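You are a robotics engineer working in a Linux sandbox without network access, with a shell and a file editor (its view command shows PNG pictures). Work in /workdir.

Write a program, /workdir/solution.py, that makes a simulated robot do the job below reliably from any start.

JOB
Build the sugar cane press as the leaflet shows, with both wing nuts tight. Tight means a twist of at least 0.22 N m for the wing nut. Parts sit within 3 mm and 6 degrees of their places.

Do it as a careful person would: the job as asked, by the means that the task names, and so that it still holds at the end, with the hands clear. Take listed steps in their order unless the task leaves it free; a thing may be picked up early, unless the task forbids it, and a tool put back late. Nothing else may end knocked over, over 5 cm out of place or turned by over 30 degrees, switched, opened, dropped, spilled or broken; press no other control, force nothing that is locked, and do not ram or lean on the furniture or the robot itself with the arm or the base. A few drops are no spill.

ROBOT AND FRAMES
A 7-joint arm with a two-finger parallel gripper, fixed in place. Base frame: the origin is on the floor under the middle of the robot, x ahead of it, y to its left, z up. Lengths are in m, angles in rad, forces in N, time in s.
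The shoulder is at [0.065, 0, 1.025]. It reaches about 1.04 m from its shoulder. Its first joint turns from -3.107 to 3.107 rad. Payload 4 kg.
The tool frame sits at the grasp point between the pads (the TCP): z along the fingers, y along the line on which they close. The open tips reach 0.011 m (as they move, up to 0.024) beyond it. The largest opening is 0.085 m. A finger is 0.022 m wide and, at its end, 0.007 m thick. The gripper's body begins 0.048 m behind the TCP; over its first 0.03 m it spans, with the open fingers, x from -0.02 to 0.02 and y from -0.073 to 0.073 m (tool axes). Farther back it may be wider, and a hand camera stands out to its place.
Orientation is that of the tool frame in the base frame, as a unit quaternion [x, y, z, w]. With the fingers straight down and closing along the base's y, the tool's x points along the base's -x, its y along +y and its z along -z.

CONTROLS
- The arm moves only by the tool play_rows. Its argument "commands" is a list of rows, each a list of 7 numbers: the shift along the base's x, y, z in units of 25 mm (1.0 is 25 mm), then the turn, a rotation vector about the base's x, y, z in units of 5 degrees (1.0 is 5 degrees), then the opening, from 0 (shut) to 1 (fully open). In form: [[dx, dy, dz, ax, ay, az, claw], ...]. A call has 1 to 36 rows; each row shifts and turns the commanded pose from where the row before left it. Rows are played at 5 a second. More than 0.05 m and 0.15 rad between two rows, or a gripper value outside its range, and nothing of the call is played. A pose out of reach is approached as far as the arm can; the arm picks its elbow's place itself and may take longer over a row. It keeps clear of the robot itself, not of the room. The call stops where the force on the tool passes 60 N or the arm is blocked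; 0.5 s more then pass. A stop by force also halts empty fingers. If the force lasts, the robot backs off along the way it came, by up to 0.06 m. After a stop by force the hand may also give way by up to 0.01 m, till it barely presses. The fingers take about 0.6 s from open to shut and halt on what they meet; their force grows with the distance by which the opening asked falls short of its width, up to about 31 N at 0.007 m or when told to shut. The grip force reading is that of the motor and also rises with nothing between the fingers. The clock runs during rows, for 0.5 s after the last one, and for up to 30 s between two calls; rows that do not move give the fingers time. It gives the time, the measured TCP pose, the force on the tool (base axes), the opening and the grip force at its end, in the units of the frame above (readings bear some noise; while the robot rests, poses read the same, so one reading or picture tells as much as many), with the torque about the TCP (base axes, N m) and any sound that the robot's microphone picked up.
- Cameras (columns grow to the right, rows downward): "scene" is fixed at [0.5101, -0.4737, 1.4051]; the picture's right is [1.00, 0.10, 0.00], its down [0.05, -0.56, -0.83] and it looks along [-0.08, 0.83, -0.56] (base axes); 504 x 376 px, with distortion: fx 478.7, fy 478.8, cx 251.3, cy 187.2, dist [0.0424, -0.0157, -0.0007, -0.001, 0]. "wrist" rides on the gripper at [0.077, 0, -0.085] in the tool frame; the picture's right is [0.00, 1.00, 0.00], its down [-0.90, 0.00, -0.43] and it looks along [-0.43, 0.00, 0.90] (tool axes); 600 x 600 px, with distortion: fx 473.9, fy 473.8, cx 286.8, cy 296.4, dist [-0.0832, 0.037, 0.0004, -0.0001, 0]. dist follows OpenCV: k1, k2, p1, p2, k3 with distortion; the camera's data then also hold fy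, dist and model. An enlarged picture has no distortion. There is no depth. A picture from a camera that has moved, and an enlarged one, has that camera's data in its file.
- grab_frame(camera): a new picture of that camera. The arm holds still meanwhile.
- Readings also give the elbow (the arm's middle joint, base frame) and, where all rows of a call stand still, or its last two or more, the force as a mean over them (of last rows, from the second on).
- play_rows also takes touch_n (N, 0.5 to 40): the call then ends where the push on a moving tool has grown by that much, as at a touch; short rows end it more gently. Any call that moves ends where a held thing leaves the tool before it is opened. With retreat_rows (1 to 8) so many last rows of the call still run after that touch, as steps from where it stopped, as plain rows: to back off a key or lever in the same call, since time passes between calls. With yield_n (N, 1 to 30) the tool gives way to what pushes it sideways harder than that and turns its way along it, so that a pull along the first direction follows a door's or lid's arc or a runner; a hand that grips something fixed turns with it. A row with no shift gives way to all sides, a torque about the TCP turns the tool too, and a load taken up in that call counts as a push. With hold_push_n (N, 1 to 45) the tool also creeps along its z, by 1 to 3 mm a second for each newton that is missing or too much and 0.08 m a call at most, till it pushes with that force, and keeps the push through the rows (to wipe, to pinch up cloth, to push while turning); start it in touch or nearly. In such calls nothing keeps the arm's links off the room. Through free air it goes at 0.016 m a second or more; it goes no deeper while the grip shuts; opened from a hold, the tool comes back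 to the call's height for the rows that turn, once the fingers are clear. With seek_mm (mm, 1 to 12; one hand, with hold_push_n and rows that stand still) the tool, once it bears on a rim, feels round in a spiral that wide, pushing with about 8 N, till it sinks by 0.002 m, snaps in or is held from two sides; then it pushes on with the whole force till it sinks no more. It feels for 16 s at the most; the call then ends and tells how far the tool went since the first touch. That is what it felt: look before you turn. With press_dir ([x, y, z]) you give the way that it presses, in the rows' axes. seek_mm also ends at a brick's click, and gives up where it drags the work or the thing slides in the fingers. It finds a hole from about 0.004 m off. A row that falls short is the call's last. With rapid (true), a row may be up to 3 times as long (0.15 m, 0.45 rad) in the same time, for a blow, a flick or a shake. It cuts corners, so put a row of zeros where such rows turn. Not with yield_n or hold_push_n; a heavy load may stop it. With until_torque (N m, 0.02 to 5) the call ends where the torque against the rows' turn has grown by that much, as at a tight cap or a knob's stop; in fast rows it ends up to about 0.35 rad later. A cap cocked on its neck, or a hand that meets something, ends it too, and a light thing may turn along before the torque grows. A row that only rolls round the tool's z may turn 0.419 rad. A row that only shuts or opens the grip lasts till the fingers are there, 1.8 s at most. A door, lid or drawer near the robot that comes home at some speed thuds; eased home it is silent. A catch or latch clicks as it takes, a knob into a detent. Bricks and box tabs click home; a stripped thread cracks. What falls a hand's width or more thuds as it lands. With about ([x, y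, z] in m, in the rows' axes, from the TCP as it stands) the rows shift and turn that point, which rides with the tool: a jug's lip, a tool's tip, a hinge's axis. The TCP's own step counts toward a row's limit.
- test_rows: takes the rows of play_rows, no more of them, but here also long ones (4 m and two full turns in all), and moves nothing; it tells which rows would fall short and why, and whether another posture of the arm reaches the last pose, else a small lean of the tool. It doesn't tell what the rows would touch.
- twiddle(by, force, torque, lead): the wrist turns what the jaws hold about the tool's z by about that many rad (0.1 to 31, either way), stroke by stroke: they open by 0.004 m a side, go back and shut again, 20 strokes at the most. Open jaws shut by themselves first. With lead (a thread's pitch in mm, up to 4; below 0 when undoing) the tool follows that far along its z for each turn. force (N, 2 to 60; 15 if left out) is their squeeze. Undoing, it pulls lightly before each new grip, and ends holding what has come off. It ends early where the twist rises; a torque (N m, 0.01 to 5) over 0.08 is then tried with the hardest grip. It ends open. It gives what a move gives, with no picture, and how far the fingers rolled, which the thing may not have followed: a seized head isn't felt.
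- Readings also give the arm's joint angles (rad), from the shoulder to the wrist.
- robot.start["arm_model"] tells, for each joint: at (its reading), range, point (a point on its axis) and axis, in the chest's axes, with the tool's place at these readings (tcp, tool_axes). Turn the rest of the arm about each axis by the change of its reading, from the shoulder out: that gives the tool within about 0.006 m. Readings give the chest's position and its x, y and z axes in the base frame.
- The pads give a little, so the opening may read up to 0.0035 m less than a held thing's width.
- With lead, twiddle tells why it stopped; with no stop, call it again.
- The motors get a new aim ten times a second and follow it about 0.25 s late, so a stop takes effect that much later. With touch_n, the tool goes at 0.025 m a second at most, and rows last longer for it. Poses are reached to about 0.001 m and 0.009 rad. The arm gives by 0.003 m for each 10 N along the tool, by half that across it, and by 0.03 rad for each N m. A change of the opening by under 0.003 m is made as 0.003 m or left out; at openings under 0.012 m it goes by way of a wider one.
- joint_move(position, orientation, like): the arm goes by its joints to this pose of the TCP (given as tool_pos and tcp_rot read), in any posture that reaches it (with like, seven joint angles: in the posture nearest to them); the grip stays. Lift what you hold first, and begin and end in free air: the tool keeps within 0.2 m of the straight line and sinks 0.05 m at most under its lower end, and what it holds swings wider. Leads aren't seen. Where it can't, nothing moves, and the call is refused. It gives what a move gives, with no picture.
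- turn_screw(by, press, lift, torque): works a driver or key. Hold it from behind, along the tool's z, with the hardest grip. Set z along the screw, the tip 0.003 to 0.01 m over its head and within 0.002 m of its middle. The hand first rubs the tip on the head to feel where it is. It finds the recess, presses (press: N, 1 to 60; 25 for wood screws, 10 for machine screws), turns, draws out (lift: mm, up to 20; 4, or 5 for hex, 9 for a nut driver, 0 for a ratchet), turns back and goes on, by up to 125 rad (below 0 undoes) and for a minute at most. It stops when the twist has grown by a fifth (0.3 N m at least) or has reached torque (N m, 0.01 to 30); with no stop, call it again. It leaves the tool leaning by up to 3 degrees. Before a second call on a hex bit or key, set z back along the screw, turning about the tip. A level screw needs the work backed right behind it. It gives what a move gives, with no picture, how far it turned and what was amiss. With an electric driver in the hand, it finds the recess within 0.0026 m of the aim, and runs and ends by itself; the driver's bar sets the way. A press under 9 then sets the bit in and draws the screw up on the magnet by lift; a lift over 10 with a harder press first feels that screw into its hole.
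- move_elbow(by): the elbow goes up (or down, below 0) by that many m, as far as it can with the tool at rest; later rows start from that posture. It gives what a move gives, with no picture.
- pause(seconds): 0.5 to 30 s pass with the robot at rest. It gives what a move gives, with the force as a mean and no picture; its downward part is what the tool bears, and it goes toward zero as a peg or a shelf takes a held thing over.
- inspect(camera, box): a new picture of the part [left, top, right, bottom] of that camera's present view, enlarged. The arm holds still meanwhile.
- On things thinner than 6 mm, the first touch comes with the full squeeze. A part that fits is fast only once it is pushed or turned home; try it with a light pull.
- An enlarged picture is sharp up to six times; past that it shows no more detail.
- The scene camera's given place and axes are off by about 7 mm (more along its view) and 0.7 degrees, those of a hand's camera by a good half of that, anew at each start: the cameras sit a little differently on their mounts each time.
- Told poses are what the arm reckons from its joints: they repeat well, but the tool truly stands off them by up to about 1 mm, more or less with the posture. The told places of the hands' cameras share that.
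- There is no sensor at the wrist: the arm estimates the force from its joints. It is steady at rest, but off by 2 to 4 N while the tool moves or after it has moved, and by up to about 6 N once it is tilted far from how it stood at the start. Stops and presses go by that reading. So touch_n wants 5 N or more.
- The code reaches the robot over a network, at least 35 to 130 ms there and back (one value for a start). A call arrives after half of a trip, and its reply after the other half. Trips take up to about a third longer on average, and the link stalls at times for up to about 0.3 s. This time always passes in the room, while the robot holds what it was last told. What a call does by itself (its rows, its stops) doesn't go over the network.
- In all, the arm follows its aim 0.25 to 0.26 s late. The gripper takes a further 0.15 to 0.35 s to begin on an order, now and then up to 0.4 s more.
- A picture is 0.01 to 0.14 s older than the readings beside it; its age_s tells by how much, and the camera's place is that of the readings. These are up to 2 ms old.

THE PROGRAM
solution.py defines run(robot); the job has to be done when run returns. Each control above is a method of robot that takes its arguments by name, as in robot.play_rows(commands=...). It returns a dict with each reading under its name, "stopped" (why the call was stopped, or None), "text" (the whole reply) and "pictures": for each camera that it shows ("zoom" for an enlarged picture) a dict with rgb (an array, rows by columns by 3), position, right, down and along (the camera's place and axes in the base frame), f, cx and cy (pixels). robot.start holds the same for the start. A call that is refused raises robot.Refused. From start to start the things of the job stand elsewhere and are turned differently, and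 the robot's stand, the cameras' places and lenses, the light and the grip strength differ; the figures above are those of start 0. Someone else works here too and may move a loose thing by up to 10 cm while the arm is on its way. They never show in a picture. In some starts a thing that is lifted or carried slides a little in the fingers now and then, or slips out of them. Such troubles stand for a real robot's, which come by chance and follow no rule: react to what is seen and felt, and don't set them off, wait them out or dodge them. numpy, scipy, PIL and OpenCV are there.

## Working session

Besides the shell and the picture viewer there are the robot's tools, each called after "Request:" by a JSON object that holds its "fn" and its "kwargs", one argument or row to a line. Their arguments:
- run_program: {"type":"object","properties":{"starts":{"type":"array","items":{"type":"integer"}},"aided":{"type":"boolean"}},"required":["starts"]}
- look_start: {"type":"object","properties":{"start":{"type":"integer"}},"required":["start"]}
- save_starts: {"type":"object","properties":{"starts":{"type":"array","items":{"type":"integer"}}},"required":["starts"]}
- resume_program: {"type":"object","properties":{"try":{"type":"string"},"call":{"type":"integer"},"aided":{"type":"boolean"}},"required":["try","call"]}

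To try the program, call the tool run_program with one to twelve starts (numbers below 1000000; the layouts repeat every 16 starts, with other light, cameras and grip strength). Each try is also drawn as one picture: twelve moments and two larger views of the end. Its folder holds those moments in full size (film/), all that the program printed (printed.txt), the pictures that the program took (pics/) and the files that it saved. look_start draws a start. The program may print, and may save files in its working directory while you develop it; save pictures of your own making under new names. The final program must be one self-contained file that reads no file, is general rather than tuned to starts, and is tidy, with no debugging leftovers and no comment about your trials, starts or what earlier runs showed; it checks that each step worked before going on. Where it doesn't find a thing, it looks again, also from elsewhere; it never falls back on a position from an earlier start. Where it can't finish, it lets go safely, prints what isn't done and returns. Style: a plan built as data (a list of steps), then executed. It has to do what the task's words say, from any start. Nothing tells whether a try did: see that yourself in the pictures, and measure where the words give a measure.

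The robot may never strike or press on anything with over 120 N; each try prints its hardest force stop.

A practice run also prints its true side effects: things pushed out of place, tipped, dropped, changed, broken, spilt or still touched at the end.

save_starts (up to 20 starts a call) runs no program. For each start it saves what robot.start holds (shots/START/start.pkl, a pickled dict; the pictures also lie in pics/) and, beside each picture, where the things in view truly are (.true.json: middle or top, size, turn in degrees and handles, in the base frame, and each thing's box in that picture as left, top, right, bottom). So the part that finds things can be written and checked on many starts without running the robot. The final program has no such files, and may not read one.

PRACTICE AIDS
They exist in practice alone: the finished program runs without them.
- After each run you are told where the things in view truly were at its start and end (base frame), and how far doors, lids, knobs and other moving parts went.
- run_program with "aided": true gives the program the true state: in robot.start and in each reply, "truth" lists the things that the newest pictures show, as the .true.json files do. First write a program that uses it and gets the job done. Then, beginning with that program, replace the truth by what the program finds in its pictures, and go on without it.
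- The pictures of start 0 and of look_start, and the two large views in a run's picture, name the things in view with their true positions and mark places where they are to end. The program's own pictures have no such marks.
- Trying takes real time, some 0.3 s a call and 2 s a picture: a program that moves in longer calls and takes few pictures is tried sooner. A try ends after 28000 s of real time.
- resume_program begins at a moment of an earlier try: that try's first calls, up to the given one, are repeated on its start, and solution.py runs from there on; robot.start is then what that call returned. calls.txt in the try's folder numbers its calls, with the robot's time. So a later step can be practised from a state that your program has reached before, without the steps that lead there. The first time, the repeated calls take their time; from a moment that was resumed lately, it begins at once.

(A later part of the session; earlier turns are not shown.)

```bash
cd /workdir && cat src/50_bench.py src/55_grips.py
```

```text
# ---------------------------------------------------------------- the bench, and ways across it
BOARD_THICKNESS = 0.012
SLACK = {"board": 0.6 * MM, "holders": 2 * MM, "leaflet": 8 * MM, "base": 0.5 * MM}


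class Bench:
    """What stands where on the table."""

    def __init__(self, board):
        self.board = board
        self.fixed = [board, Thing("holders", board.T)]
        self.loose, self.built, self.front = [], [], 0.25

    @property
    def top(self):
        return self.board.T[2, 3]

    @property
    def things(self):
        return self.fixed + self.built + self.loose

    def around(self, thing):
        """The things that could hide some of this one."""
        return [t for t in self.things if t is not thing and t is not self.board
                and norm(t.middle - thing.middle) < t.shape.radius + thing.shape.radius + 0.1]

    def room(self, points, need=0.0, enough=0.03):
        """How far the points keep from everything, beyond what they need; for several sets of points, one value each."""
        need = np.broadcast_to(need, points.shape[:-1])
        room = np.minimum(enough, points[..., 2] - need - (self.top - BOARD_THICKNESS) - SLACK["board"])
        low, high = points.reshape(-1, 3).min(0), points.reshape(-1, 3).max(0)
        for thing in self.things:
            if norm(thing.middle - np.clip(thing.middle, low, high)) < thing.shape.radius + need.max() + enough + 0.01:
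                extra = need + SLACK.get(thing.kind, 2 * MM if thing in self.loose else 0.5 * MM)
                own = apply(inv(thing.T), points)
                near = np.maximum(thing.shape.low - own, own - thing.shape.high).max(-1) - extra < room
                room[near] = np.minimum(room[near], thing.shape.distance(own[near]) - extra[near])
        return room.min(-1)

    def hand_room(self, T, gap, enough=0.03):
        points, need = hand_points(round(gap / MM))
        return self.room(apply(T, points), need, enough)

    @contextmanager
    def without(self, part):
        self.loose.remove(part)
        try:
            yield
        finally:
            self.loose.append(part)


def lean_and_heading(T):
    lean = swing(-UP, T[:3, 2])
    return rotvec(lean), yaw_of(lean.T @ T[:3, :3] @ DOWN)


def tool_pose(at, heading, lean=(0, 0, 0)):
    return pose(at, rot(lean) @ rz(heading) @ DOWN)


def crossing(arm, start, goal):
    """Poses from the start to the goal, turning whichever way keeps the last joint inside its range."""
    (lean0, heading0), (lean1, heading1) = lean_and_heading(start), lean_and_heading(goal)
    shift, ways = goal[:3, 3] - start[:3, 3], []
    for turn in wrap(heading1 - heading0) + np.array([0, -2, 2]) * np.pi:
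        n = int(max(norm(shift) / 0.036, np.hypot(turn, norm(lean1 - lean0)) / 0.125)) + 1
        way = [arm.within_reach(tool_pose(start[:3, 3] + s * shift, heading0 + s * turn, lean0 + s * (lean1 - lean0)))
               for s in np.linspace(0, 1, n + 1)]
        end = arm.q[6] + wrap(np.diff([arm.joints(T)[6] for T in [arm.T, *way]])).sum()
        ways.append((abs(end), way))
    return min(ways, key=lambda w: w[0])[1]


def column(arm, T, height):
    """Poses from this one straight up to that height, as far as the reach allows."""
    n = int(np.ceil((height - T[2, 3]) / 0.036))
    return [arm.within_reach(shifted(T, UP * (height - T[2, 3]) * i / n)) for i in range(1, n + 1)]


def route(arm, bench, goal, load=np.zeros((0, 3))):
    """The lowest way up, across and down to the goal that keeps the hand and its load clear."""
    start, best = arm.T, (-np.inf, None)
    points, need = hand_points(round(max(arm.gap, arm.asked_gap) / MM))
    points, need = np.r_[points[::2], load], np.r_[need[::2], np.zeros(len(load))]
    for height in max(start[2, 3], goal[2, 3]) + np.arange(0, 0.33, 0.03):
        up, down = column(arm, start, height), column(arm, goal, height)[::-1]
        way = up + crossing(arm, ([start] + up)[-1], (down + [goal])[0])[1:-1] + down
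        spare = 0.0
        for T in way:
            aside = min(norm((T - end)[:2, 3]) + 0.05 * norm(rotvec(T @ inv(end))) for end in (start, goal))
            wanted = min(0.025, 0.5 * aside - 0.004)
            spare = min(spare, bench.room(apply(T, points), need, wanted) - wanted)
        if spare > best[0]:
            best = spare, way + [goal]
        if spare >= 0:
            break
    return best[1]


# ---------------------------------------------------------------- choosing grips
class Site(NamedTuple):
    """Where the pads can pinch a part, in mm and degrees."""
    middle: tuple       # midway between the pads
    span: tuple         # from one pad to the other
    length: float       # of the lines of touch, along the part's axis
    depth: float        # how far the tips should pass the middle
    turns: tuple = ()   # at which it repeats round the axis; none for all round
    cost: float = 0.0


class Rest(NamedTuple):
    """A way in which a part lies on the board, in degrees."""
    tilt: float
    slack: float        # let go this far off it, the part still falls into it
    cost: float = 0.0
    turns: tuple = ()


# A part is fitted by its first site, with the hand along its axis.
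SITES = {
    "bush": [Site((0, 0, 15.6), (0, 30, 0), 8, 3), Site((0, 0, 5.5), (0, 20.8, 0), 9, 3, cost=0.5),
             Site((0, 9, 9.8), (0, 0, 19.6), 0, 4, cost=2)],
    "roller": [Site((0, 0, 119), (0, 9.6, 0), 17, 9, (0, 90, 180, 270)), Site((0, 0, 52), (0, 41, 0), 20, 10),
               Site((0, 0, 88), (0, 14, 0), 12, 6, cost=1)],
    "plate": [Site((0, 0, 6), (0, 68, 0), 12, 4, (0, 180))],
    "nut": [Site((0, 0, 17), (37.5, 0, 0), 7, 8.5, (0, 180)), Site((0, 0, 6), (0, 16.9, 0), 10, 3, cost=1),
            Site((0, 6.6, 6), (0, 0, 11.9), 0, 4, cost=0.5), Site((0, 0, 6), (0, 16.9, 11.9), 0, 4, cost=1.5),
            Site((0, 0, 0), (16.9, 0, 0), 0, 2, (0, 180), 2)],
    "gear": [Site((0, 0, 6), (0, 48.1, 0), 12, 3.5, tuple(np.arange(16) * 22.5 + 11.25))],
    "bar": [Site((0, 0, 25), (0, 18, 0), 10, 4, (0, 180))],
}
RESTS = {"bush": [Rest(0, 16), Rest(70, 20, 4)], "roller": [Rest(0, 0), Rest(90, 0, 5)], "plate": [Rest(0, 0)],
         "nut": [Rest(0, 35), Rest(90, 8, 10, (90, 270))], "gear": [Rest(0, 20)], "bar": [Rest(0, 0)]}
PLAYS = (6 * MM, 4.5 * MM, 3 * MM)
MOST_LEAN = 60 * DEG


class Grip(NamedTuple):
    """The tool's pose in a part's frame, the width between the pads and their play on each side when open."""
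    T: np.ndarray
    width: float
    play: float = PLAYS[-1]

    @property
    def opening(self):
        return min(OPEN, self.width + 2 * self.play)


def way_out(T):
    """The direction nearest to straight up in which the open fingers slide off a part."""
    return unit(UP - T[2, 1] * T[:3, 1])


def way_from_under(T):
    """The level shift that draws the lower finger out from under a part; none unless the hand lies on its side."""
    return -unit(T[:3, 2] * [1, 1, 0]) * 0.018 * (abs(T[2, 1]) > 0.45)


def grip_room(arm, bench, part_pose, grip):
    """The room that the hand has in coming to a part, shutting on it and leaving; below zero if it can't."""
    T = part_pose @ grip.T
    room = 0.01 if arm.reaches(T) and arm.reaches(shifted(T, way_out(T) * 0.015)) else -1.0
    for rise, gap in ((0, grip.opening), (0, grip.width), (0.012, grip.opening), (0.03, grip.opening)):
        if room >= 0:
            room = bench.hand_room(shifted(T, way_out(T) * rise), gap, room)
    return room


def spares(points, gap, play):
    """For each set of points in the tool frame: whether the hand keeps off them as it shuts by that play to that gap."""
    clear, (x, y, z) = True, np.moveaxis(points, -1, 0) / MM
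    y = np.abs(y)
    for n, (x0, x1, y0, y1, z0, z1) in enumerate(hand_boxes(gap)):
        if y1 > 0:
            m = 0.8 if n < 4 else 4
            clear &= ~((x > x0 - m) & (x < x1 + m) & (y > y0) & (y < y1 + play / MM) & (z > z0 - m) & (z < z1 + m)).any(-1)
    return clear


def rests(kind, T):
    """With the tool at this pose in a part's frame: the directions that could be up in putting it down, and their costs."""
    back, closing = -T[:3, 2], T[:3, 1]
    for rest in RESTS[kind]:
        for turn in np.array(rest.turns) * DEG if rest.turns else [np.arctan2(back[1], back[0])]:
            for share in (0, 0.5, 1) if rest.slack else (0,):
                up = rz(turn) @ ry(rest.tilt * DEG) @ UP
                up = swing(up, back, share * rest.slack * DEG) @ up
                if between(up, back) < MOST_LEAN:
                    yield 3 + rest.cost + 1.5 * share ** 2 + (between(up, back) / 0.7) ** 2 + 6 * (up @ closing) ** 2, up


class Pinch:
    """The hand, turned in one way, at a site of a part."""

    def __init__(self, arm, part, site, middle, span, R, fitting):
        self.part, self.site, self.middle, self.span, self.fitting = part, site, middle, span, fitting
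        self.width, self.effort = abs(span @ R[:, 1]), np.inf
        spot = apply(part.T, middle)
        T = part.T @ pose(middle + R[:, 2] * (site.depth * MM - fingertip(self.width)), R)
        leant = arm.leaning(T, spot, 0.017)
        self.T = inv(part.T) @ leant
        if arm.reaches(leant):
            q, lean, slope = arm.joints(leant), between(leant[:3, 2], -UP), np.arcsin(abs(leant[2, 1]))
            askew, lever = between(unit(span), R[:, 1]) + 3 * between(T[:3, 2], leant[:3, 2]), norm((spot - part.middle)[:2])
            self.effort = (site.cost + (lean / 0.7) ** 2 + (slope / 0.4) ** 2 + (askew / 0.4) ** 2 + lever / 0.012
                           + 0.08 * abs(q[6] - arm.q[6]) + 0.03 * q[6] ** 2)

    def best_grip(self, arm, bench, up):
        """The best place for the pads, with its cost; up is as in rests, or None for fitting the part."""
        grid = product((0,), np.arange(-5.6, 0.1, 0.7)) if up is None else product(range(-8, 9, 2), np.arange(-5.6, 10, 0.7))
        shifts = np.array([(aside, 0, deeper) for aside, deeper in grid]) * MM
        touches = [self.middle + self.span * side + UP * self.site.length * MM * along
                   for side in (0.5, -0.5) for along in (-0.4, 0, 0.4)]
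        touches = apply(inv(self.T), touches) - shifts[:, None]
        inside = np.minimum(11 * MM - np.abs(touches[..., 0]), fingertip(self.width) - touches[..., 2])
        cover = np.clip(inside / (4 * MM), 0, 1).reshape(-1, 2, 3).mean(2).min(1)
        points, need = hand_points(round(self.width / MM), 4)
        hands, body = apply(self.T, points + shifts[:, None]), self.part.shape.points
        good, drop = cover > 0.4, np.zeros(len(shifts))
        if up is not None:
            drop = np.maximum((body @ up).min() - (hands @ up - need).min(1) + 1.5 * MM, 0)
            good &= drop < 1.5 * MM
        good[good] = spares(apply(inv(self.T), body) - shifts[good, None], self.width + 1.8 * MM, PLAYS[0])
        if good.any():
            room = bench.room(apply(self.part.T, hands[good]), need, 2 * MM)
            costs = (3 * (1 - cover) + norm(shifts, axis=1) / 0.025 + drop / (2 * MM))[good] + 0.8 * (1 - room / (2 * MM))
            for i in [i for i in np.argsort(costs) if room[i] >= 0][:4]:
                for play in PLAYS:
                    grip = Grip(self.T @ pose(shifts[good][i]), self.width, play)
                    T = self.part.T @ grip.T
                    passed = np.array([apply(inv(shifted(T, way_out(T) * d)), self.part.points) for d in (0.008, 0.018, 0.035)])
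                    if grip_room(arm, bench, self.part.T, grip) >= 0 and spares(passed, grip.opening - 3 * MM, 3 * MM).all():
                        return costs[i] + (PLAYS[0] - play) / (6 * MM), grip
        return np.inf, None


def pinches(arm, part):
    """The ways in which the hand might pinch the part as it lies."""
    up = part.T[2, :3]
    for site in SITES[part.kind]:
        turns = np.array(site.turns) * DEG if site.turns else np.arctan2(up[1], up[0]) + np.arange(0, 360, 15) * DEG
        for turn, sign in product(turns, (1, -1) if site.span[2] else (1,)):
            middle, span = rz(turn) @ site.middle * MM, rz(turn) @ site.span * sign * MM
            slope = abs(between(up, unit(span)) - np.pi / 2)
            for skew in np.arange(0, min(slope, 25 * DEG) + 4 * DEG, 8 * DEG) if site.turns or site.span[2] else (0,):
                y = swing(unit(span), unit(span - up * (up @ span)), skew) @ unit(span)
                x = unit(np.cross(UP if abs(y[2]) < 0.5 else up, y))
                for pitch in np.arange(-180, 180, 7.5) * DEG if slope - skew < 33 * DEG else ():
                    R = np.c_[x, y, np.cross(x, y)] @ ry(pitch)
                    fitting = site is SITES[part.kind][0] and pitch == skew == 0
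                    if between(R[:, 2], -up) < MOST_LEAN and (fitting or slope - skew < 18 * DEG):
                        yield Pinch(arm, part, site, middle, span, R, fitting)


def seating(arm, bench, kind, seat, grip):
    """Of the seat's alike turns, the one that suits this grip best; None if none does."""
    folds, options, best = SHAPES[kind].folds or 24, [], (np.inf, None)
    for k in range(folds):
        S = seat @ pose(R=rz(2 * np.pi * k / folds))
        q = arm.joints(S @ grip.T)
        options.append((0.1 * abs(q[6] - arm.q[6]) + 0.1 * q[6] ** 2, k, S))
    for cost, _, S in sorted(options):
        if cost < best[0] - 0.1:
            leant = arm.leaning(S @ grip.T, S[:3, 3], 0.017) @ inv(grip.T)
            room = grip_room(arm, bench, leant, grip._replace(play=PLAYS[-1]))
            if room >= 0:
                sides = apply(S @ grip.T, [[0, side * (grip.width / 2 + 0.012), 0] for side in (1, -1)])
                best = min(best, (cost + 1 - bench.room(sides, enough=0.015) / 0.015, S), key=lambda option: option[0])
    return best[1]


def free_spots(arm, bench, near):
    """Places on the board, with what each costs: the roomy ones within easy reach first."""
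    grid = np.stack(np.meshgrid(np.arange(-0.39, 0.4, 0.02), np.arange(-0.125, 0.13, 0.018), 0), -1).reshape(-1, 3)
    spots = apply(bench.board.T, grid)
    floor, funnel = (np.concatenate([np.c_[circle(r, n=16), np.full(16, z)] for r, z in rings]) for rings in
                     ([(0.02, 0.011), (0.04, 0.011)], [(0.012, 0.032), (0.02, 0.06), (0.04, 0.09), (0.05, 0.13)]))
    room = np.minimum(bench.room(spots[:, None] + funnel), 3 * bench.room(spots[:, None] + floor))
    reach = norm((spots - arm.shoulder)[:, :2], axis=1)
    cost = 2 - room / 0.015 + (np.maximum(np.abs(reach - 0.49) - 0.09, 0) / 0.06) ** 2 + 2 * norm(spots - near, axis=1)
    return [(cost[i], spots[i]) for i in np.argsort(cost)[:90]]


def resting(arm, bench, kind, grip, up, spots):
    """Where on the board to put down a part held by this grip, with that side up; None if there is no place."""
    body, options, grip = SHAPES[kind].points, [], grip._replace(play=PLAYS[-1])
    points, need = hand_points(round(grip.opening / MM), 4)
    rest = pose(-UP * (body @ up).min(), swing(up, UP))
    hand = rest @ grip.T
    points, need = np.r_[points, points + way_from_under(hand) @ hand[:3, :3]], np.r_[need, need]
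    for (cost, spot), heading in product(spots, np.arange(0, 360, 20) * DEG):
        P = pose(spot, rz(heading)) @ rest
        if arm.reaches(P @ grip.T):
            q = arm.joints(P @ grip.T)
            radial = abs(P[:2, 2] @ unit((spot - arm.shoulder)[:2]))
            options.append((cost + 0.1 * abs(q[6] - arm.q[6]) + 0.05 * q[6] ** 2 + 0.5 * (q[5] - 1.1) ** 2 + radial, P))
    if not options:
        return None
    costs, poses = map(np.array, zip(*options))
    hands, bodies = apply_each(poses @ grip.T, points), apply_each(poses, body[::len(body) // 100])
    for raised in (hands, bodies):
        raised[..., 2] = np.maximum(raised[..., 2], bench.top + 0.011)
    room = np.minimum(bench.room(hands, need, 0.01), bench.room(bodies, enough=0.01)) - 3 * MM
    order = [i for i in np.argsort(costs - room / 0.004) if room[i] >= 0]
    return next((poses[i] for i in order[:20] if grip_room(arm, bench, shifted(poses[i], UP * 5 * MM), grip) >= 0), None)


def plan_taking(arm, bench, part, seat):
    """A grip for the part, and the side to turn up in putting it down for a better one (None to fit it at once)."""
    ways = [(pinch.effort + cost, pinch, up) for pinch in pinches(arm, part) if pinch.effort < np.inf
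            for cost, up in [*rests(part.kind, pinch.T), *[(0, None)] * int(pinch.fitting)]]
    queue, placeless = [(way[0], n, None) for n, way in enumerate(ways)], Counter()
    heapify(queue)
    with bench.without(part):
        while queue:
            cost, n, grip = heappop(queue)
            _, pinch, up = ways[n]
            if grip is None:
                extra, grip = pinch.best_grip(arm, bench, up)
                if grip:
                    heappush(queue, (cost + 0.7 * extra, n, grip))
            elif up is None:
                if seating(arm, bench, part.kind, seat, grip) is not None:
                    return grip, None
            else:
                lean = tuple(np.round(4 * up @ grip.T[:3, :2]))
                if placeless[lean] < 3 and resting(arm, bench, part.kind, grip, up, free_spots(arm, bench, part.middle)) is not None:
                    return grip, up
                placeless[lean] += 1
    return None
```

```bash
cd /workdir && cat src/60_scout.py
```

```text
# ---------------------------------------------------------------- finding things
USUAL_TABLE_HEIGHT = 0.75


def sample(image, pixels):
    """The picture's values at these pixels, zero outside it."""
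    flat = np.clip(pixels, -9, 9999).astype(np.float32).reshape(-1, pixels.shape[-2], 2)
    return cv2.remap(image.astype(np.float32), flat, None, cv2.INTER_LINEAR).reshape(pixels.shape[:-1])


def straightened(picture):
    K = np.array([[picture["f"], 0, picture["cx"]], [0, picture["f"], picture["cy"]], [0, 0, 1]])
    return View(dict(picture, rgb=cv2.undistort(picture["rgb"], K, np.array(picture["dist"]))), Camera())


def find_board(views, height=USUAL_TABLE_HEIGHT):
    """The rectangle of the board's size, within reach, that holds the most green; None if it holds little."""
    cell, best = 0.0065, (0.0, None)
    size = np.round((SHAPES["board"].high - SHAPES["board"].low)[:2] / cell).astype(int)
    line = np.arange(-1.1, 1.1, cell)
    grid = np.stack([*np.meshgrid(line, line), np.full((len(line), len(line)), height)], -1)
    green = np.max([sample(np.isin(v.colours, (GREEN, GREENISH)), v.project(grid)) for v in views], 0)
    for yaw in np.arange(0, 180, 1.0) * DEG:
        share = cv2.blur(sample(green, ((grid @ rz(yaw).T)[..., :2] - line[0]) / cell), tuple(size.tolist()))
        at = np.unravel_index(share.argmax(), share.shape)
        if share[at] > best[0]:
            best = share[at], pose(rz(yaw) @ grid[at], rz(yaw + np.pi * (grid[at][1] < 0)))
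    return fit(Thing("board", best[1]), views, (12, 8, 5), sure=RESTING) if best[0] > 0.4 else None


def find_leaflet(board, views):
    """The bright sheet that leans behind the board; None if there is none."""
    sheet = SHAPES["leaflet"].solids[0]
    rim = along_loop(sheet.loops[0], 0.035)[0]
    inward = 0.013 * unit(sheet.loops[0].mean(0) - rim)
    rings = [apply(sheet.frame, np.c_[rim + side * inward, np.zeros(len(rim))]) for side in (1, -1)]
    places = np.stack(np.meshgrid(np.arange(-0.6, 0.6, 0.014), np.arange(0.15, 0.45, 0.012), -BOARD_THICKNESS), -1)
    places, bright, best = places.reshape(-1, 1, 3), [chroma(v.rgb)[2] for v in views], (0.12, None)
    for yaw in np.arange(-30, 31, 4) * DEG:
        marks = 0
        for view, image in zip(views, bright):
            inner, outer = (view.project(apply(board.T, places + ring @ rz(yaw).T)) for ring in rings)
            step = np.clip(sample(image, inner) - sample(image, outer), -0.2, 0.5)
            marks = marks + (step * view.shows(outer) * sample(view.colours == GREY, inner)).mean(1)
        if marks.max() > best[0]:
            best = marks.max(), board.T @ pose(places[marks.argmax(), 0], rz(yaw))
    return None if best[1] is None else fit(Thing("leaflet", best[1]), views, (16, 10), sure=RESTING)


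def find_table_edge(board, views):
    """How far in front of the board's middle the table ends."""
    reach = np.arange(0.185, 0.45, 0.002)
    grid = apply(board.T, np.stack(np.meshgrid(np.linspace(-0.4, 0.4, 40), -reach, -BOARD_THICKNESS), -1)[:, :, 0])
    wood = np.sum([sample(v.colours == WOOD, v.project(grid)).sum(1) for v in views], 0)
    return reach[np.argmax(np.r_[wood[:-1] < 0.5 * wood[:5].max(), True])]


# For each kind: its colours, the main one first, and how it may lie, as (tilts, count of yaws, spins) in degrees.
COLOURS = {"base": (RED, GREY), "plate": (RED,), "bar": (RED, WOOD), "bush": (BRASS,), "gear": (GREY,),
           "roller": (GREY, GREENISH), "nut": (GREY, GREENISH)}
STEADY_TILTS = {"bush": (0, 68, 90, 180), "roller": (0, 90), "gear": (0, 180), "nut": (0, 90, 125), "bar": (0, 90)}
STANCES = {
    "base": [((0,), 60, (0,))],
    "plate": [((0,), 60, (0,))],
    "bar": [((0, 90), 60, (0,))],
    "bush": [((0, 180), 1, (0,)), ((25, 45, 68, 90, 115, 150), 18, (0,))],
    "roller": [((0,), 1, (0, 30, 60)), ((15, 30, 45, 60, 75, 90, 105), 40, (0,))],
    "gear": [((0,), 1, (0, 6, 11, 17)), ((15, 28, 45, 65), 15, (0, 7.5, 15))],
    "nut": [((0, 180), 1, range(0, 180, 12)), ((25, 50, 72, 90, 110, 130), 24, (0, 22, -22, 55, -55, 90))],
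}


@lru_cache(None)
def stances(kind):
    """The rotations in which such a thing is looked for, and the height of its middle in each."""
    shape = SHAPES[kind]
    turns = np.array([rz(2 * np.pi * k / yaws) @ rx(tilt * DEG) @ rz(spin * DEG) for tilts, yaws, spins in STANCES[kind]
                      for tilt in tilts for k in range(yaws) for spin in spins])
    return turns, ((shape.middle - shape.points) @ turns[:, 2].T).max(0)


@lru_cache(None)
def sketch(kind, side):
    """Some edges that such a thing shows to that side, measured from its middle."""
    shape = SHAPES[kind]
    eye = shape.middle + 0.4 * unit(np.array(side, float))
    p, t = shape.lines(eye)
    shown = np.flatnonzero(~shape.hides(p, eye) & (np.abs((t * unit(p - eye)).sum(1)) < 0.9))
    shown = shown[np.linspace(0, len(shown) - 1, 110).astype(int)]
    return p[shown] - shape.middle, t[shown]


def guesses(view, kind, pixel, ground, count):
    """The poses near that pixel in which the picture's edges look most like such a thing."""
    shape, window, bins = SHAPES[kind], 13, 8
    gx, gy, shrink = view.slopes(shape.radius / 20 / view.pixel_size(view.on_plane(pixel, ground + 0.02)))
    angles = np.arange(bins) * np.pi / bins
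    maps = np.array([edge_strength(gx, gy, np.cos(a), np.sin(a))[0] for a in angles])
    tinted = cv2.warpAffine(np.isin(view.colours, COLOURS[kind]).astype(np.float32), np.eye(2, 3) / shrink, gx.shape[1::-1])
    maps = (maps - 0.5 * maps.mean(0) + 0.3) * cv2.dilate(cv2.blur(tinted, (2, 2)), np.ones((3, 3)))
    pad, side = 4 * window, 2 * window + 1
    tiles = np.lib.stride_tricks.sliding_window_view(np.pad(maps, [(0, 0), (pad, pad), (pad, pad)]), (side, side), (1, 2))
    found = []
    for R, height in zip(*stances(kind)):
        middle = view.on_plane(pixel, ground + height)
        p, t = sketch(kind, tuple(np.round(5 * unit(view.eye - middle) @ R).astype(int)))
        at, normal = view.normals(middle + p @ R.T, t @ R.T)
        x, y = np.clip(np.round(at / shrink).astype(int) + pad - window, 0, np.array(tiles.shape[2:0:-1]) - 1).T
        marks = tiles[np.round(np.arctan2(normal[:, 1], normal[:, 0]) * bins / np.pi).astype(int) % bins, y, x].mean(0)
        shift = (np.array(np.unravel_index(marks.argmax(), marks.shape))[::-1] - window) * shrink
        found.append((marks.max(), pose(view.on_plane(pixel + shift, ground + height) - R @ shape.middle, R)))
    found.sort(key=lambda guess: -guess[0])
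    chosen = []
    for _, T in found[:12 * count]:
        if len(chosen) < count and all(norm(rotvec(T @ inv(other))) > 20 * DEG for other in chosen):
            chosen.append(T)
    return chosen


def filling(view, thing, others):
    """How well its colour fills the thing's outline and stays out of a band round it, and the share of it in sight."""
    at = view.project(thing.points)
    cell = thing.shape.radius / 24 / view.pixel_size(thing.middle)
    grid = np.stack(np.meshgrid(*[np.arange(a - 4 * cell, b + 4 * cell, cell)[:150] for a, b in zip(at.min(0), at.max(0))]), -1)
    pixels, low = grid.reshape(-1, 2), thing.middle[2] - thing.shape.radius
    own = view.covered(pixels, [thing], low).reshape(grid.shape[:2]).astype(np.uint8)
    band = cv2.dilate(own, np.ones((7, 7))) > cv2.dilate(own, np.ones((3, 3)))
    own, band, shown = own.ravel() > 0, band.ravel(), view.shows(pixels)
    blockers = [t for t in [view.hand, *others] if t is not None]
    alike = [t for t in others if COLOURS[thing.kind][0] in COLOURS.get(t.kind, ())]
    seen = own & shown & ~view.covered(pixels, blockers, thing.middle[2])
    band &= shown & ~view.covered(pixels, blockers[:1] + alike, low)
    if not seen.any():
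        return 0.0, 0.0
    colour = view.colours[tuple(np.clip(pixels.astype(int)[:, ::-1], 0, np.array(view.colours.shape) - 1).T)]
    spilt = (colour[band] == COLOURS[thing.kind][0]).sum() / max(band.sum(), 1)
    return np.isin(colour[seen], COLOURS[thing.kind]).mean() - 0.6 * spilt, seen.sum() / own.sum()


def search(views, kind, pixel, ground, others, also=()):
    """The best pose for such a thing near that pixel of the first view; its merit is 0.3 or more if it is real."""
    r = SHAPES[kind].radius / MM
    sure = FREE if len(views) > 1 else LEVEL if r > 80 else SINGLE_VIEW
    found = [fit(Thing(kind, T), views, (r / 5, r / 10), others, sure)
             for T in [*also, *guesses(views[0], kind, pixel, ground, 7)]]
    found = sorted(found, key=lambda thing: -thing.score)[:3]
    for thing in found:
        fit(thing, views, (min(r / 10, 4), min(r / 16, 2)), others, sure)
        fill, shown = filling(views[0], thing, others)
        steady = min(abs(tilt_of(thing.T) / DEG - tilt) for tilt in STEADY_TILTS.get(kind, (0,))) < 7
        edge_on = kind == "gear" and abs(unit(views[0].eye - thing.middle) @ thing.T[:3, 2]) < 0.4
        thing.merit = thing.score * fill * min(1, shown / 0.6) * (0 if edge_on else 1 if steady else 0.8)
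    return max(found, key=lambda thing: thing.merit)


def aimed(arm, point, direction, distance, heading):
    """The tool's pose from which the hand camera sees the point along about that direction."""
    level, eye = rz(heading) @ DOWN, point - distance * direction
    for _ in range(5):
        R = swing(level @ arm.mount[:3, 2], unit(point - eye)) @ level
        T = arm.within_reach(pose(eye - R @ arm.mount[:3, 3], R))
        eye = (T @ arm.mount)[:3, 3]
    return T


def vantage(arm, bench, point, direction, distance):
    """The handiest pose for looking at the point along that direction, or None."""
    direction, options = unit(np.array(direction, float)), []
    for heading in np.arange(0, 360, 20) * DEG:
        T = aimed(arm, point, direction, distance, heading)
        if arm.reaches(T):
            q, astray = arm.joints(T), norm((T @ arm.mount)[:3, 3] - point + distance * direction)
            options.append((20 * astray + 0.25 * abs(q[6] - arm.q[6]) + 0.1 * q[6] ** 2 + (q[5] - 1.1) ** 2
                            + tilt_of(T @ pose(R=DOWN)) ** 2, T))
    options.sort(key=lambda option: option[0])
    return next((T for _, T in options if bench.hand_room(T, OPEN) > 0.02), None)


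def sharpen(thing, views, others):
    """Fits the thing closely in each of the turns in which it looks nearly the same, and keeps the best."""
    r, best = thing.shape.radius / MM, []
    for turn in LOOKALIKES.get(thing.kind, (0,)):
        best.append(fit(Thing(thing.kind, thing.T @ pose(R=rz(turn * DEG))), views, (min(r / 10, 3), 1.2), others))
    best = max(best, key=lambda option: option.score)
    flip = pose(UP * 2 * thing.shape.middle[2], ry(np.pi)) if thing.kind in ("gear", "plate") and best.T[2, 2] < 0 else pose()
    thing.T, thing.score = best.T @ flip, best.score


REAL = 0.22
LOOKALIKES = {"gear": (0, 22.5, 45, 67.5), "plate": (0, 180), "base": (0, 180), "roller": (0, 30, 60)}
BASE_FEET = 0.0055
# Where to look for parts: a point on the board and the slant of the line of sight, both in the board's axes.
STATIONS = [((-0.36, 0.03), (0, 0.2)), ((0, 0.03), (0, 0.2)), ((0.36, 0.03), (0, 0.2)), ((0.3, 0.03), (0.5, 0.1)),
            ((0.03, 0.03), (-0.5, 0.15)), ((-0.3, 0.03), (-0.4, 0.1))]
FURTHER_STATIONS = [((x, y), (slant * side, 0.25)) for y, slant in ((-0.16, 0.55), (0.14, 0.3)) for side in (1, -1)
                    for x in (-0.48 * side, -0.22 * side, 0.05 * side, 0.32 * side)]


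class Scout:
    """Keeps the bench up to date from the hand camera's pictures."""

    def __init__(self, arm):
        self.arm, self.bench, self.phantoms = arm, None, []

    @property
    def base(self):
        return self.bench.built[0]

    def go(self, T):
        if self.arm.follow(*route(self.arm, self.bench, T)):
            raise Trouble("the hand was stopped on its way")
        if abs(self.arm.q[2]) > 0.35 and self.bench.hand_room(T, OPEN, 0.08) > 0.07:
            self.arm.jump(T)

    def visit(self, stations):
        """Goes to each of the stations that can be reached."""
        for at, slant in stations:
            board = self.bench.board.T
            T = vantage(self.arm, self.bench, apply(board, [*at, 0]), board[:3, :3] @ [*slant, -1], 0.47)
            if T is not None:
                far = abs(wrap(self.arm.joints(T)[0] - self.arm.q[0])) > 0.7 and self.arm.T[2, 3] > self.bench.top + 0.34
                if not (far and self.arm.jump(T)):
                    self.go(T)
                yield

    def find_bench(self):
        """Finds the board and the leaflet roughly, with the scene camera or else with the hand's."""
        arm = self.arm
        arm.follow(*column(arm, arm.T, USUAL_TABLE_HEIGHT + 0.37))
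        views = [straightened(arm.robot.start["pictures"]["scene"])]
        board = find_board(views)
        for azimuth in np.array([60, 20, -20, -60]) * DEG if board is None else ():
            if arm.jump(tool_pose(arm.shoulder + rz(azimuth) @ [0.45, 0, 0.2], azimuth + np.pi / 2)):
                views.append(arm.look())
                board = find_board(views[1:])
        if board is None:
            raise Trouble("the board is not in sight")
        self.bench = Bench(board)
        self.bench.fixed += filter(None, [find_leaflet(board, views)])
        return views[0]

    def circle_base(self):
        """Pictures of the base from five sides."""
        arm, middle = self.arm, self.base.middle
        azimuth = np.arctan2(*(middle - arm.shoulder)[1::-1])
        for heading, pitch, side in ((50, -20, 1), (110, 10, -1), (180, 35, 1), (250, 10, 1), (310, -20, -1)):
            R = rz(azimuth + heading * DEG) @ ry(pitch * DEG) @ DOWN
            T = arm.within_reach(pose(middle + R @ ([0, side * 0.06, 0] - apply(arm.mount, [0, 0, 0.32])), R))
            if self.bench.hand_room(T, OPEN) > 0.01:
                self.go(T)
                yield arm.look(middle, 0.15)

    def get_bearings(self):
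        """Finds the base, learns from it how the hand camera sits, and then places the board and the leaflet well."""
        scene, views, arm = self.find_bench(), [], self.arm
        for _ in self.visit(STATIONS + FURTHER_STATIONS):
            if not views:
                arm.camera.balance(arm.look())
            views.append(self.scan((RED,)))
            if self.bench.built and len(views) > 2:
                break
        else:
            raise Trouble("the base is not in sight")
        base = self.base
        calibrate(arm.camera, base, list(self.circle_base()))
        board = find_board(views, base.T[2, 3] - BASE_FEET) or self.bench.board
        leaflet = find_leaflet(board, views + [scene])
        self.bench = Bench(board)
        self.bench.fixed += filter(None, [leaflet])
        self.bench.built, self.bench.front = [base], find_table_edge(board, views)

    def carry_press(self, T):
        change = T @ inv(self.base.T)
        for thing in self.bench.built:
            thing.T = change @ thing.T

    def track_base(self, view, held=()):
        """Moves the press to where the picture shows it, if that is close by; tells whether it is."""
        seen = fit(Thing("base", self.base.T), [view], (4, 2, 0.8), [*held, *self.bench.around(self.base)], RESTING)
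        if seen.score > 0.4:
            self.carry_press(seen.T)
        return seen.score > 0.4

    def refind_base(self, view, held=()):
        """Looks for the press farther from where it stood."""
        was = self.base.T
        found = search([view], "base", view.project(self.base.middle), was[2, 3], list(held))
        self.carry_press(pose([*found.T[:2, 3], was[2, 3]], rz(yaw_of(was) + wrap(yaw_of(found.T) - yaw_of(was), np.pi))))
        if not self.track_base(view, held):
            self.carry_press(was)

    def watch_base(self, view):
        """Checks that the press still stands where it did, if the picture has it well in sight."""
        base, others = self.base, self.bench.around(self.base)
        if view.shows(view.project(base.points)).mean() > 0.6 and filling(view, base, [])[1] > 0.5:
            seen = fit(Thing("base", base.T), [view], (4, 2), others, RESTING)
            if seen.score < 0.3 or norm(seen.middle - base.middle) > 3 * MM:
                self.refind_base(view)

    def look_down_at(self, point):
        T = vantage(self.arm, self.bench, point, [*(0.2 * unit((point - self.arm.shoulder)[:2])), -1], 0.36)
        if T is not None:
            self.go(T)
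            self.scan()

    def survey(self, wanted):
        """Looks over the table, from more places if not all the wanted kinds turn up."""
        for n, _ in enumerate(self.visit(STATIONS + FURTHER_STATIONS)):
            self.scan()
            if n > 1 and not Counter(wanted) - Counter(t.kind for t in self.bench.loose if t.merit > 1.2 * REAL):
                break

    def close_in(self, thing):
        """Brings the camera to where it has a clear, near view of the thing."""
        arm, options, others = self.arm, [], self.bench.around(thing)
        distance, points = 0.22 + 0.8 * thing.shape.radius, thing.points[::7]
        for azimuth in np.arange(0, 360, 45) * DEG:
            T = vantage(arm, self.bench, thing.middle, rz(azimuth) @ [0.45, 0, -1], distance)
            if T is not None:
                eye = (T @ arm.mount)[:3, 3]
                hidden = np.any([np.zeros(len(points))] + [t.hides(points, eye) for t in others], 0).mean()
                astray, q7 = abs(norm(eye - thing.middle) - distance), arm.joints(T)[6]
                options.append((5 * hidden + 10 * astray + 0.1 * abs(q7 - arm.q[6]) + tilt_of(T @ pose(R=DOWN)), azimuth, T))
        if not options:
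            raise Trouble(f"there is no way to look at the {thing.kind}")
        self.go(min(options)[2])

    def look_closely(self, thing):
        """Enlarged pictures of the thing from either side of where the hand is."""
        arm, start, views = self.arm, self.arm.T, []
        for side in (-1, 1):
            shifts = (arm.within_reach(shifted(start, start[:3, 1] * side * d)) for d in (0.075, 0.05, 0.025))
            self.go(next((T for T in shifts if self.bench.hand_room(T, OPEN) > 0.015), start))
            views.append(arm.look(thing.middle, 1.3 * thing.shape.radius + 0.008))
        return views

    def study(self, part):
        """Finds out exactly how a loose part lies; returns it, or what has been found in its place."""
        bench, middle, kind = self.bench, part.middle, part.kind
        self.close_in(part)
        self.scan()
        part = min((t for t in bench.loose if t.kind == kind), key=lambda t: norm(t.middle - middle), default=None)
        if part is None or norm(part.middle - middle) > 0.03:
            raise Trouble(f"the {kind} is not where it was seen")
        views, others = self.look_closely(part), bench.around(part)
        found = search(views, kind, views[0].project(part.middle), part.points[:, 2].min(), others, [part.T])
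        sharpen(found, views, others)
        if found.merit < 0.8 * REAL:
            bench.loose.remove(part)
            self.phantoms.append(middle)
            raise Trouble(f"what looked like a {kind} is none")
        part.T, part.score = found.T, found.score
        self.settle(part, part.middle + UP, 2.5 * MM)
        return part

    def ground_at(self, view, pixel):
        """The height of whatever fixed or built thing lies behind this pixel."""
        ray = view.on_plane(pixel, self.bench.top + np.arange(40, -1, -1)[:, None] * 0.004)
        hit = np.min([t.distance(ray) for t in [self.bench.board] + self.bench.built], 0) < 2 * MM
        return ray[hit.argmax(), 2] if hit.any() else self.bench.top - BOARD_THICKNESS

    def settle(self, thing, eye, most):
        """Slides a thing along the line from the eye till it rests on the board or table, if it is that near to it."""
        points = thing.points
        on_board = self.bench.board.distance(points * [1, 1, 0] + UP * self.bench.board.middle[2]) < -0.5 * MM
        above = (points[:, 2] - self.bench.top + BOARD_THICKNESS * ~on_board).min()
        if -BOARD_THICKNESS - 2 * MM < above < most and thing.shape.radius < 0.08:
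            ray = thing.middle - eye
            thing.T = shifted(thing.T, -ray * above / ray[2])

    def unexplained(self, view, colour):
        """Where on the table the picture, at half its size, has that colour and no known thing to account for it."""
        colours, bench = view.colours[::2, ::2], self.bench
        pixels = 2 * np.stack(np.meshgrid(*map(np.arange, colours.shape[::-1])), -1)
        table = bench.top - BOARD_THICKNESS
        x, y, _ = np.moveaxis(apply(inv(bench.board.T), view.on_plane(pixels, table)), -1, 0)
        mask = (colours == colour) & (np.abs(x) < 0.75) & (y < 0.5) & (y > (4 if colour == GREY else -40) * MM - bench.front)
        if colour == GREY:
            top = cv2.morphologyEx(np.isin(colours, (GREEN, WOOD)).astype(np.uint8), cv2.MORPH_OPEN, np.ones((5, 5)))
            if top.any():
                cv2.fillConvexPoly(top, cv2.convexHull(cv2.findNonZero(top)), 1)
            mask &= cv2.erode(top, np.ones((3, 3))) > 0
        left = mask.astype(np.uint8)
        for things, margin in (([t for t in bench.things if colour in COLOURS.get(t.kind, ())], 3),
                               ([view.hand] + [t for t in bench.fixed if t.kind == "leaflet"], 11)):
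            known = np.zeros(mask.shape, np.uint8)
            known[mask] = view.covered(pixels[mask], things, table - MM)
            left[cv2.dilate(known, np.ones((margin, margin))) > 0] = 0
        return left

    def identify(self, view, pixel, kinds):
        """The thing of one of these kinds that lies at this pixel, or None."""
        ground, found = self.ground_at(view, pixel), []
        for kind in kinds:
            radius = SHAPES[kind].radius
            at = view.on_plane(pixel, ground + min(radius / 2, 0.03))
            close = view if radius > 0.08 else self.arm.look(at, 1.7 * radius)
            others = [t for t in self.bench.things if t is not self.bench.board and norm(t.middle - at) < t.shape.radius + 0.1]
            thing = search([close], kind, close.project(at), ground, others)
            self.settle(thing, close.eye, BOARD_THICKNESS + 2 * MM)
            twins = [t for t in others if t.kind in COLOURS and t.distance(thing.points).min() < -4 * MM]
            doubted = any(norm(thing.middle - place) < 0.02 for place in self.phantoms)
            if thing.merit > (1.5 if doubted else 1) * REAL and not twins:
                found.append(thing)
                if thing.merit > 2 * REAL:
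                    break
        return max(found, key=lambda thing: thing.merit, default=None)

    def kinds_for(self, colour, area):
        """What a patch of that colour and area (mm^2) could be, the likeliest first."""
        if colour == RED:
            known = {t.kind for t in self.bench.things}
            kinds = ("base", "plate") if area > 12000 else ("plate", "bar", "base") if area > 5000 else ("bar", "plate")
            return [kind for kind in kinds if kind not in known and area > 1200]
        if colour == BRASS:
            return ["bush"] if area > 120 else []
        return ["gear", "roller"] if area > 1100 else ["nut", "gear", "roller"] if area > 500 else ["nut"] * int(area > 60)

    def still_there(self, thing):
        view, others = self.arm.look(thing.middle, 1.7 * thing.shape.radius), self.bench.around(thing)
        seen = fit(Thing(thing.kind, thing.T), [view], (4, 2), others, STEADY)
        return seen.score * filling(view, seen, others)[0] > 0.7 * REAL and norm(seen.middle - thing.middle) < 5 * MM

    def scan(self, colours=(RED, BRASS, GREY)):
        """Forgets loose things that are no longer where they were, and adds those that are new in sight."""
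        view, bench = self.arm.look(), self.bench
        if bench.built and len(colours) > 1:
            self.watch_base(view)
        for thing in list(bench.loose):
            if view.shows(view.project(thing.middle)):
                fill, shown = filling(view, thing, bench.around(thing))
                if shown > 0.5 and fill < 0.6 and not self.still_there(thing):
                    bench.loose.remove(thing)
        for colour in colours:
            tried, mask = np.zeros(view.colours[::2, ::2].shape, np.uint8), self.unexplained(view, colour)
            for _ in range(25):
                blobs = cv2.morphologyEx(mask * (1 - tried), cv2.MORPH_OPEN, np.ones((2, 2)))
                blobs = cv2.morphologyEx(blobs, cv2.MORPH_CLOSE, np.ones((3, 3)))
                count, labels, stats, middles = cv2.connectedComponentsWithStats(blobs)
                if count == 1:
                    break
                k = 1 + stats[1:, 4].argmax()
                cell = 2 * view.pixel_size(view.on_plane(2 * middles[k], bench.top)) / MM
                spots = np.argwhere(labels == k)[:, ::-1]
                span = {RED: 150, BRASS: 18, GREY: 35}[colour] / cell
                for _ in range(6):
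                    centre = spots[norm(spots - middles[k], axis=1).argmin()]
                    middles[k] = spots[norm(spots - centre, axis=1) < span].mean(0)
                kinds = self.kinds_for(colour, stats[k, 4] * cell ** 2)
                thing = self.identify(view, 2 * middles[k], kinds)
                if thing:
                    (bench.built if thing.kind == "base" else bench.loose).append(thing)
                    mask = self.unexplained(view, colour)
                else:
                    tried[tuple(spots[norm(spots - middles[k], axis=1) < 1.3 * span].T[::-1])] = 1
        return view
```

```bash
cd /workdir && cat src/70_handler.py
```

```text
# ---------------------------------------------------------------- taking and putting down
class Handler:
    """Takes loose parts, carries them and puts them down."""

    def __init__(self, arm, scout):
        self.arm, self.scout = arm, scout
        self.held, self.width, self.doubts = None, 0.0, []

    @property
    def bench(self):
        return self.scout.bench

    @property
    def load(self):
        """The held part where it is now."""
        return Thing(self.held.kind, self.arm.T @ self.held.T)

    @property
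    def grip(self):
        return Grip(inv(self.held.T), self.width)

    def check_hold(self):
        if self.held and abs(self.arm.gap - self.width + 1 * MM) > 4 * MM:
            kind, self.held = self.held.kind, None
            raise Trouble(f"the {kind} is not in the fingers")

    def move(self, *poses, **options):
        stopped = self.arm.follow(*poses, **options)
        self.check_hold()
        if stopped and "touch_n" not in options:
            raise Trouble("the hand was stopped on its way")

    def travel(self, T):
        load = self.held.points[::3] if self.held else np.zeros((0, 3))
        self.move(*route(self.arm, self.bench, T, load))

    def tool_at(self, S, rise):
        """The tool's pose that holds the part that far above pose S."""
        S = shifted(S, UP * rise)
        return self.arm.leaning(S @ self.grip.T, S[:3, 3], 0.0)

    def picture(self, thing):
        return self.arm.look(thing.middle, 1.25 * thing.shape.radius + 0.005)

    def sight_load(self):
        """Sees how the part sits in the fingers."""
        view = self.picture(self.load)
        stayed, slid = fit(self.load, [view], (2, 1.2, 0.8), sure=HELD), fit(self.load, [view], (6, 3, 1.5, 0.8), sure=SLID)
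        self.held.T = inv(self.arm.T) @ (slid if slid.score > 1.12 * stayed.score else stayed).T

    def lift_clear(self):
        """Lifts the held part off whatever of the press reaches into it."""
        load, press = self.load, np.concatenate([t.points for t in self.bench.built])
        flat = apply(inv(load.T), press)[:, :2]
        within = ((flat > load.shape.low[:2]) & (flat < load.shape.high[:2])).all(1)
        rise = press[within, 2].max(initial=0) + 0.008 - load.points[:, 2].min()
        if rise > 0 and tilt_of(load.T) < 20 * DEG:
            self.move(self.tool_at(load.T, rise), step=0.006)

    def pick(self, part, grip):
        arm, bench = self.arm, self.bench
        arm.asked_gap = grip.opening
        T = part.T @ grip.T
        out = way_out(T)
        self.travel(arm.within_reach(shifted(T, out * 0.035)))
        seen = fit(Thing(part.kind, part.T), [self.picture(part)], (4, 2, 1.2), bench.around(part), STEADY)
        if seen.score < 0.5 * part.score or norm(seen.middle - part.middle) > 4 * MM:
            raise Trouble(f"the {part.kind} is not where it was seen")
        pads = apply(T, UP * fingertip(grip.width))
        shift = apply(seen.T @ inv(part.T), pads) - pads
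        T, part.T = shifted(T, shift), shifted(part.T, shift)
        self.move(arm.within_reach(shifted(T, out * 0.014)), step=0.012)
        self.move(T, step=0.003, touch_n=8)
        if norm(arm.T[:3, 3] - T[:3, 3]) > 3 * MM:
            raise Trouble(f"the fingers met something beside the {part.kind}")
        bench.loose.remove(part)
        if bench.hand_room(shifted(T, -out * 0.8 * MM), grip.width) < 0:
            growth = (fingertip(grip.width) - fingertip(grip.opening)) * -T[2, 2]
            self.move(shifted(T, -out * (growth + 3 * MM)), step=0.001, touch_n=6)
            self.move(shifted(arm.T, out * (growth + 0.3 * MM)))
        arm.grip(0)
        centred = shifted(part.T, T[:3, 1] * (T[:3, 1] @ (arm.T - T)[:3, 3]))
        self.held, self.width = Thing(part.kind, inv(arm.T) @ centred), grip.width
        self.check_hold()
        self.move(arm.within_reach(shifted(arm.T, out * 0.012)), step=0.006)
        self.move(arm.within_reach(shifted(arm.T, out * 0.024)), step=0.012)
        self.sight_load()
        self.lift_clear()

    def draw_off(self):
        arm = self.arm
        self.move(arm.within_reach(shifted(arm.T, way_out(arm.T) * 0.012)), step=0.006)
        self.move(arm.within_reach(shifted(arm.T, way_out(arm.T) * 0.035)), step=0.018)

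    def release(self):
        arm, self.held = self.arm, None
        if way_from_under(arm.T).any():
            arm.grip(self.width + 4 * MM)
            self.move(shifted(arm.T, way_from_under(arm.T) + UP * 1.5 * MM), step=0.002)
        else:
            arm.grip(self.width + 2 * PLAYS[-1])
        self.draw_off()

    def put_down(self, *ups):
        """Puts the held part on a free place of the board, with the first of these sides up for which there is one."""
        arm, bench, kind = self.arm, self.bench, self.held.kind
        spots = free_spots(arm, bench, self.load.middle)
        P = next((P for up in ups if (P := resting(arm, bench, kind, self.grip, up, spots)) is not None), None)
        if P is None:
            raise Trouble(f"there is no place to put the {kind} down")
        self.travel(arm.within_reach(shifted(P @ self.grip.T, UP * 0.025)))
        self.sight_load()
        self.move(self.tool_at(P, 8 * MM), step=0.01)
        self.move(self.tool_at(P, -3 * MM), step=0.0015, touch_n=6)
        self.release()
        part = Thing(kind, pose([*P[:2, 3], bench.top], rz(yaw_of(P))) if tilt_of(P) < 45 * DEG else P)
        bench.loose.append(part)
        return part

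    def set_aside(self):
        """Puts the held part down upright, or else in any way in which it can rest."""
        self.lift_clear()
        self.sight_load()
        self.put_down(*(up for _, up in sorted(rests(self.held.kind, self.grip.T), key=lambda rest: rest[0])),
                      -self.grip.T[:3, 2])

    def choose(self, kind):
        """The loose part of this kind that lies on the press, or else the one that looks the easiest to take."""
        def bother(part):
            doubts = sum(norm(part.middle - place) < 0.02 for place in self.doubts)
            on_press = part.points[:, 2].min() > self.bench.top + 6 * MM and self.scout.base.distance(part.points).min() < 0.1
            return (2 * doubts + tilt_of(part.T) + norm(part.middle - self.scout.base.middle)
                    + 2 * (part.merit < 1.4 * REAL) - 4 * on_press)
        return min((t for t in self.bench.loose if t.kind == kind), key=bother, default=None)

    def fetch(self, kind, seat):
        """Ends holding a part of this kind in a grip that suits the seat, having regripped it as often as need be."""
        part = self.choose(kind)
        if part is None:
            raise Trouble(f"no {kind} is in sight")
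        for _ in range(6):
            self.arm.asked_gap = OPEN
            self.doubts.append(part.middle)
            part = self.scout.study(part)
            plan = plan_taking(self.arm, self.bench, part, seat)
            if plan is None:
                raise Trouble(f"there is no way to take the {kind}")
            grip, up = plan
            self.pick(part, grip)
            self.doubts.pop()
            if up is None:
                return
            part = self.put_down(up)
        raise Trouble(f"the {kind} won't stand upright")
```

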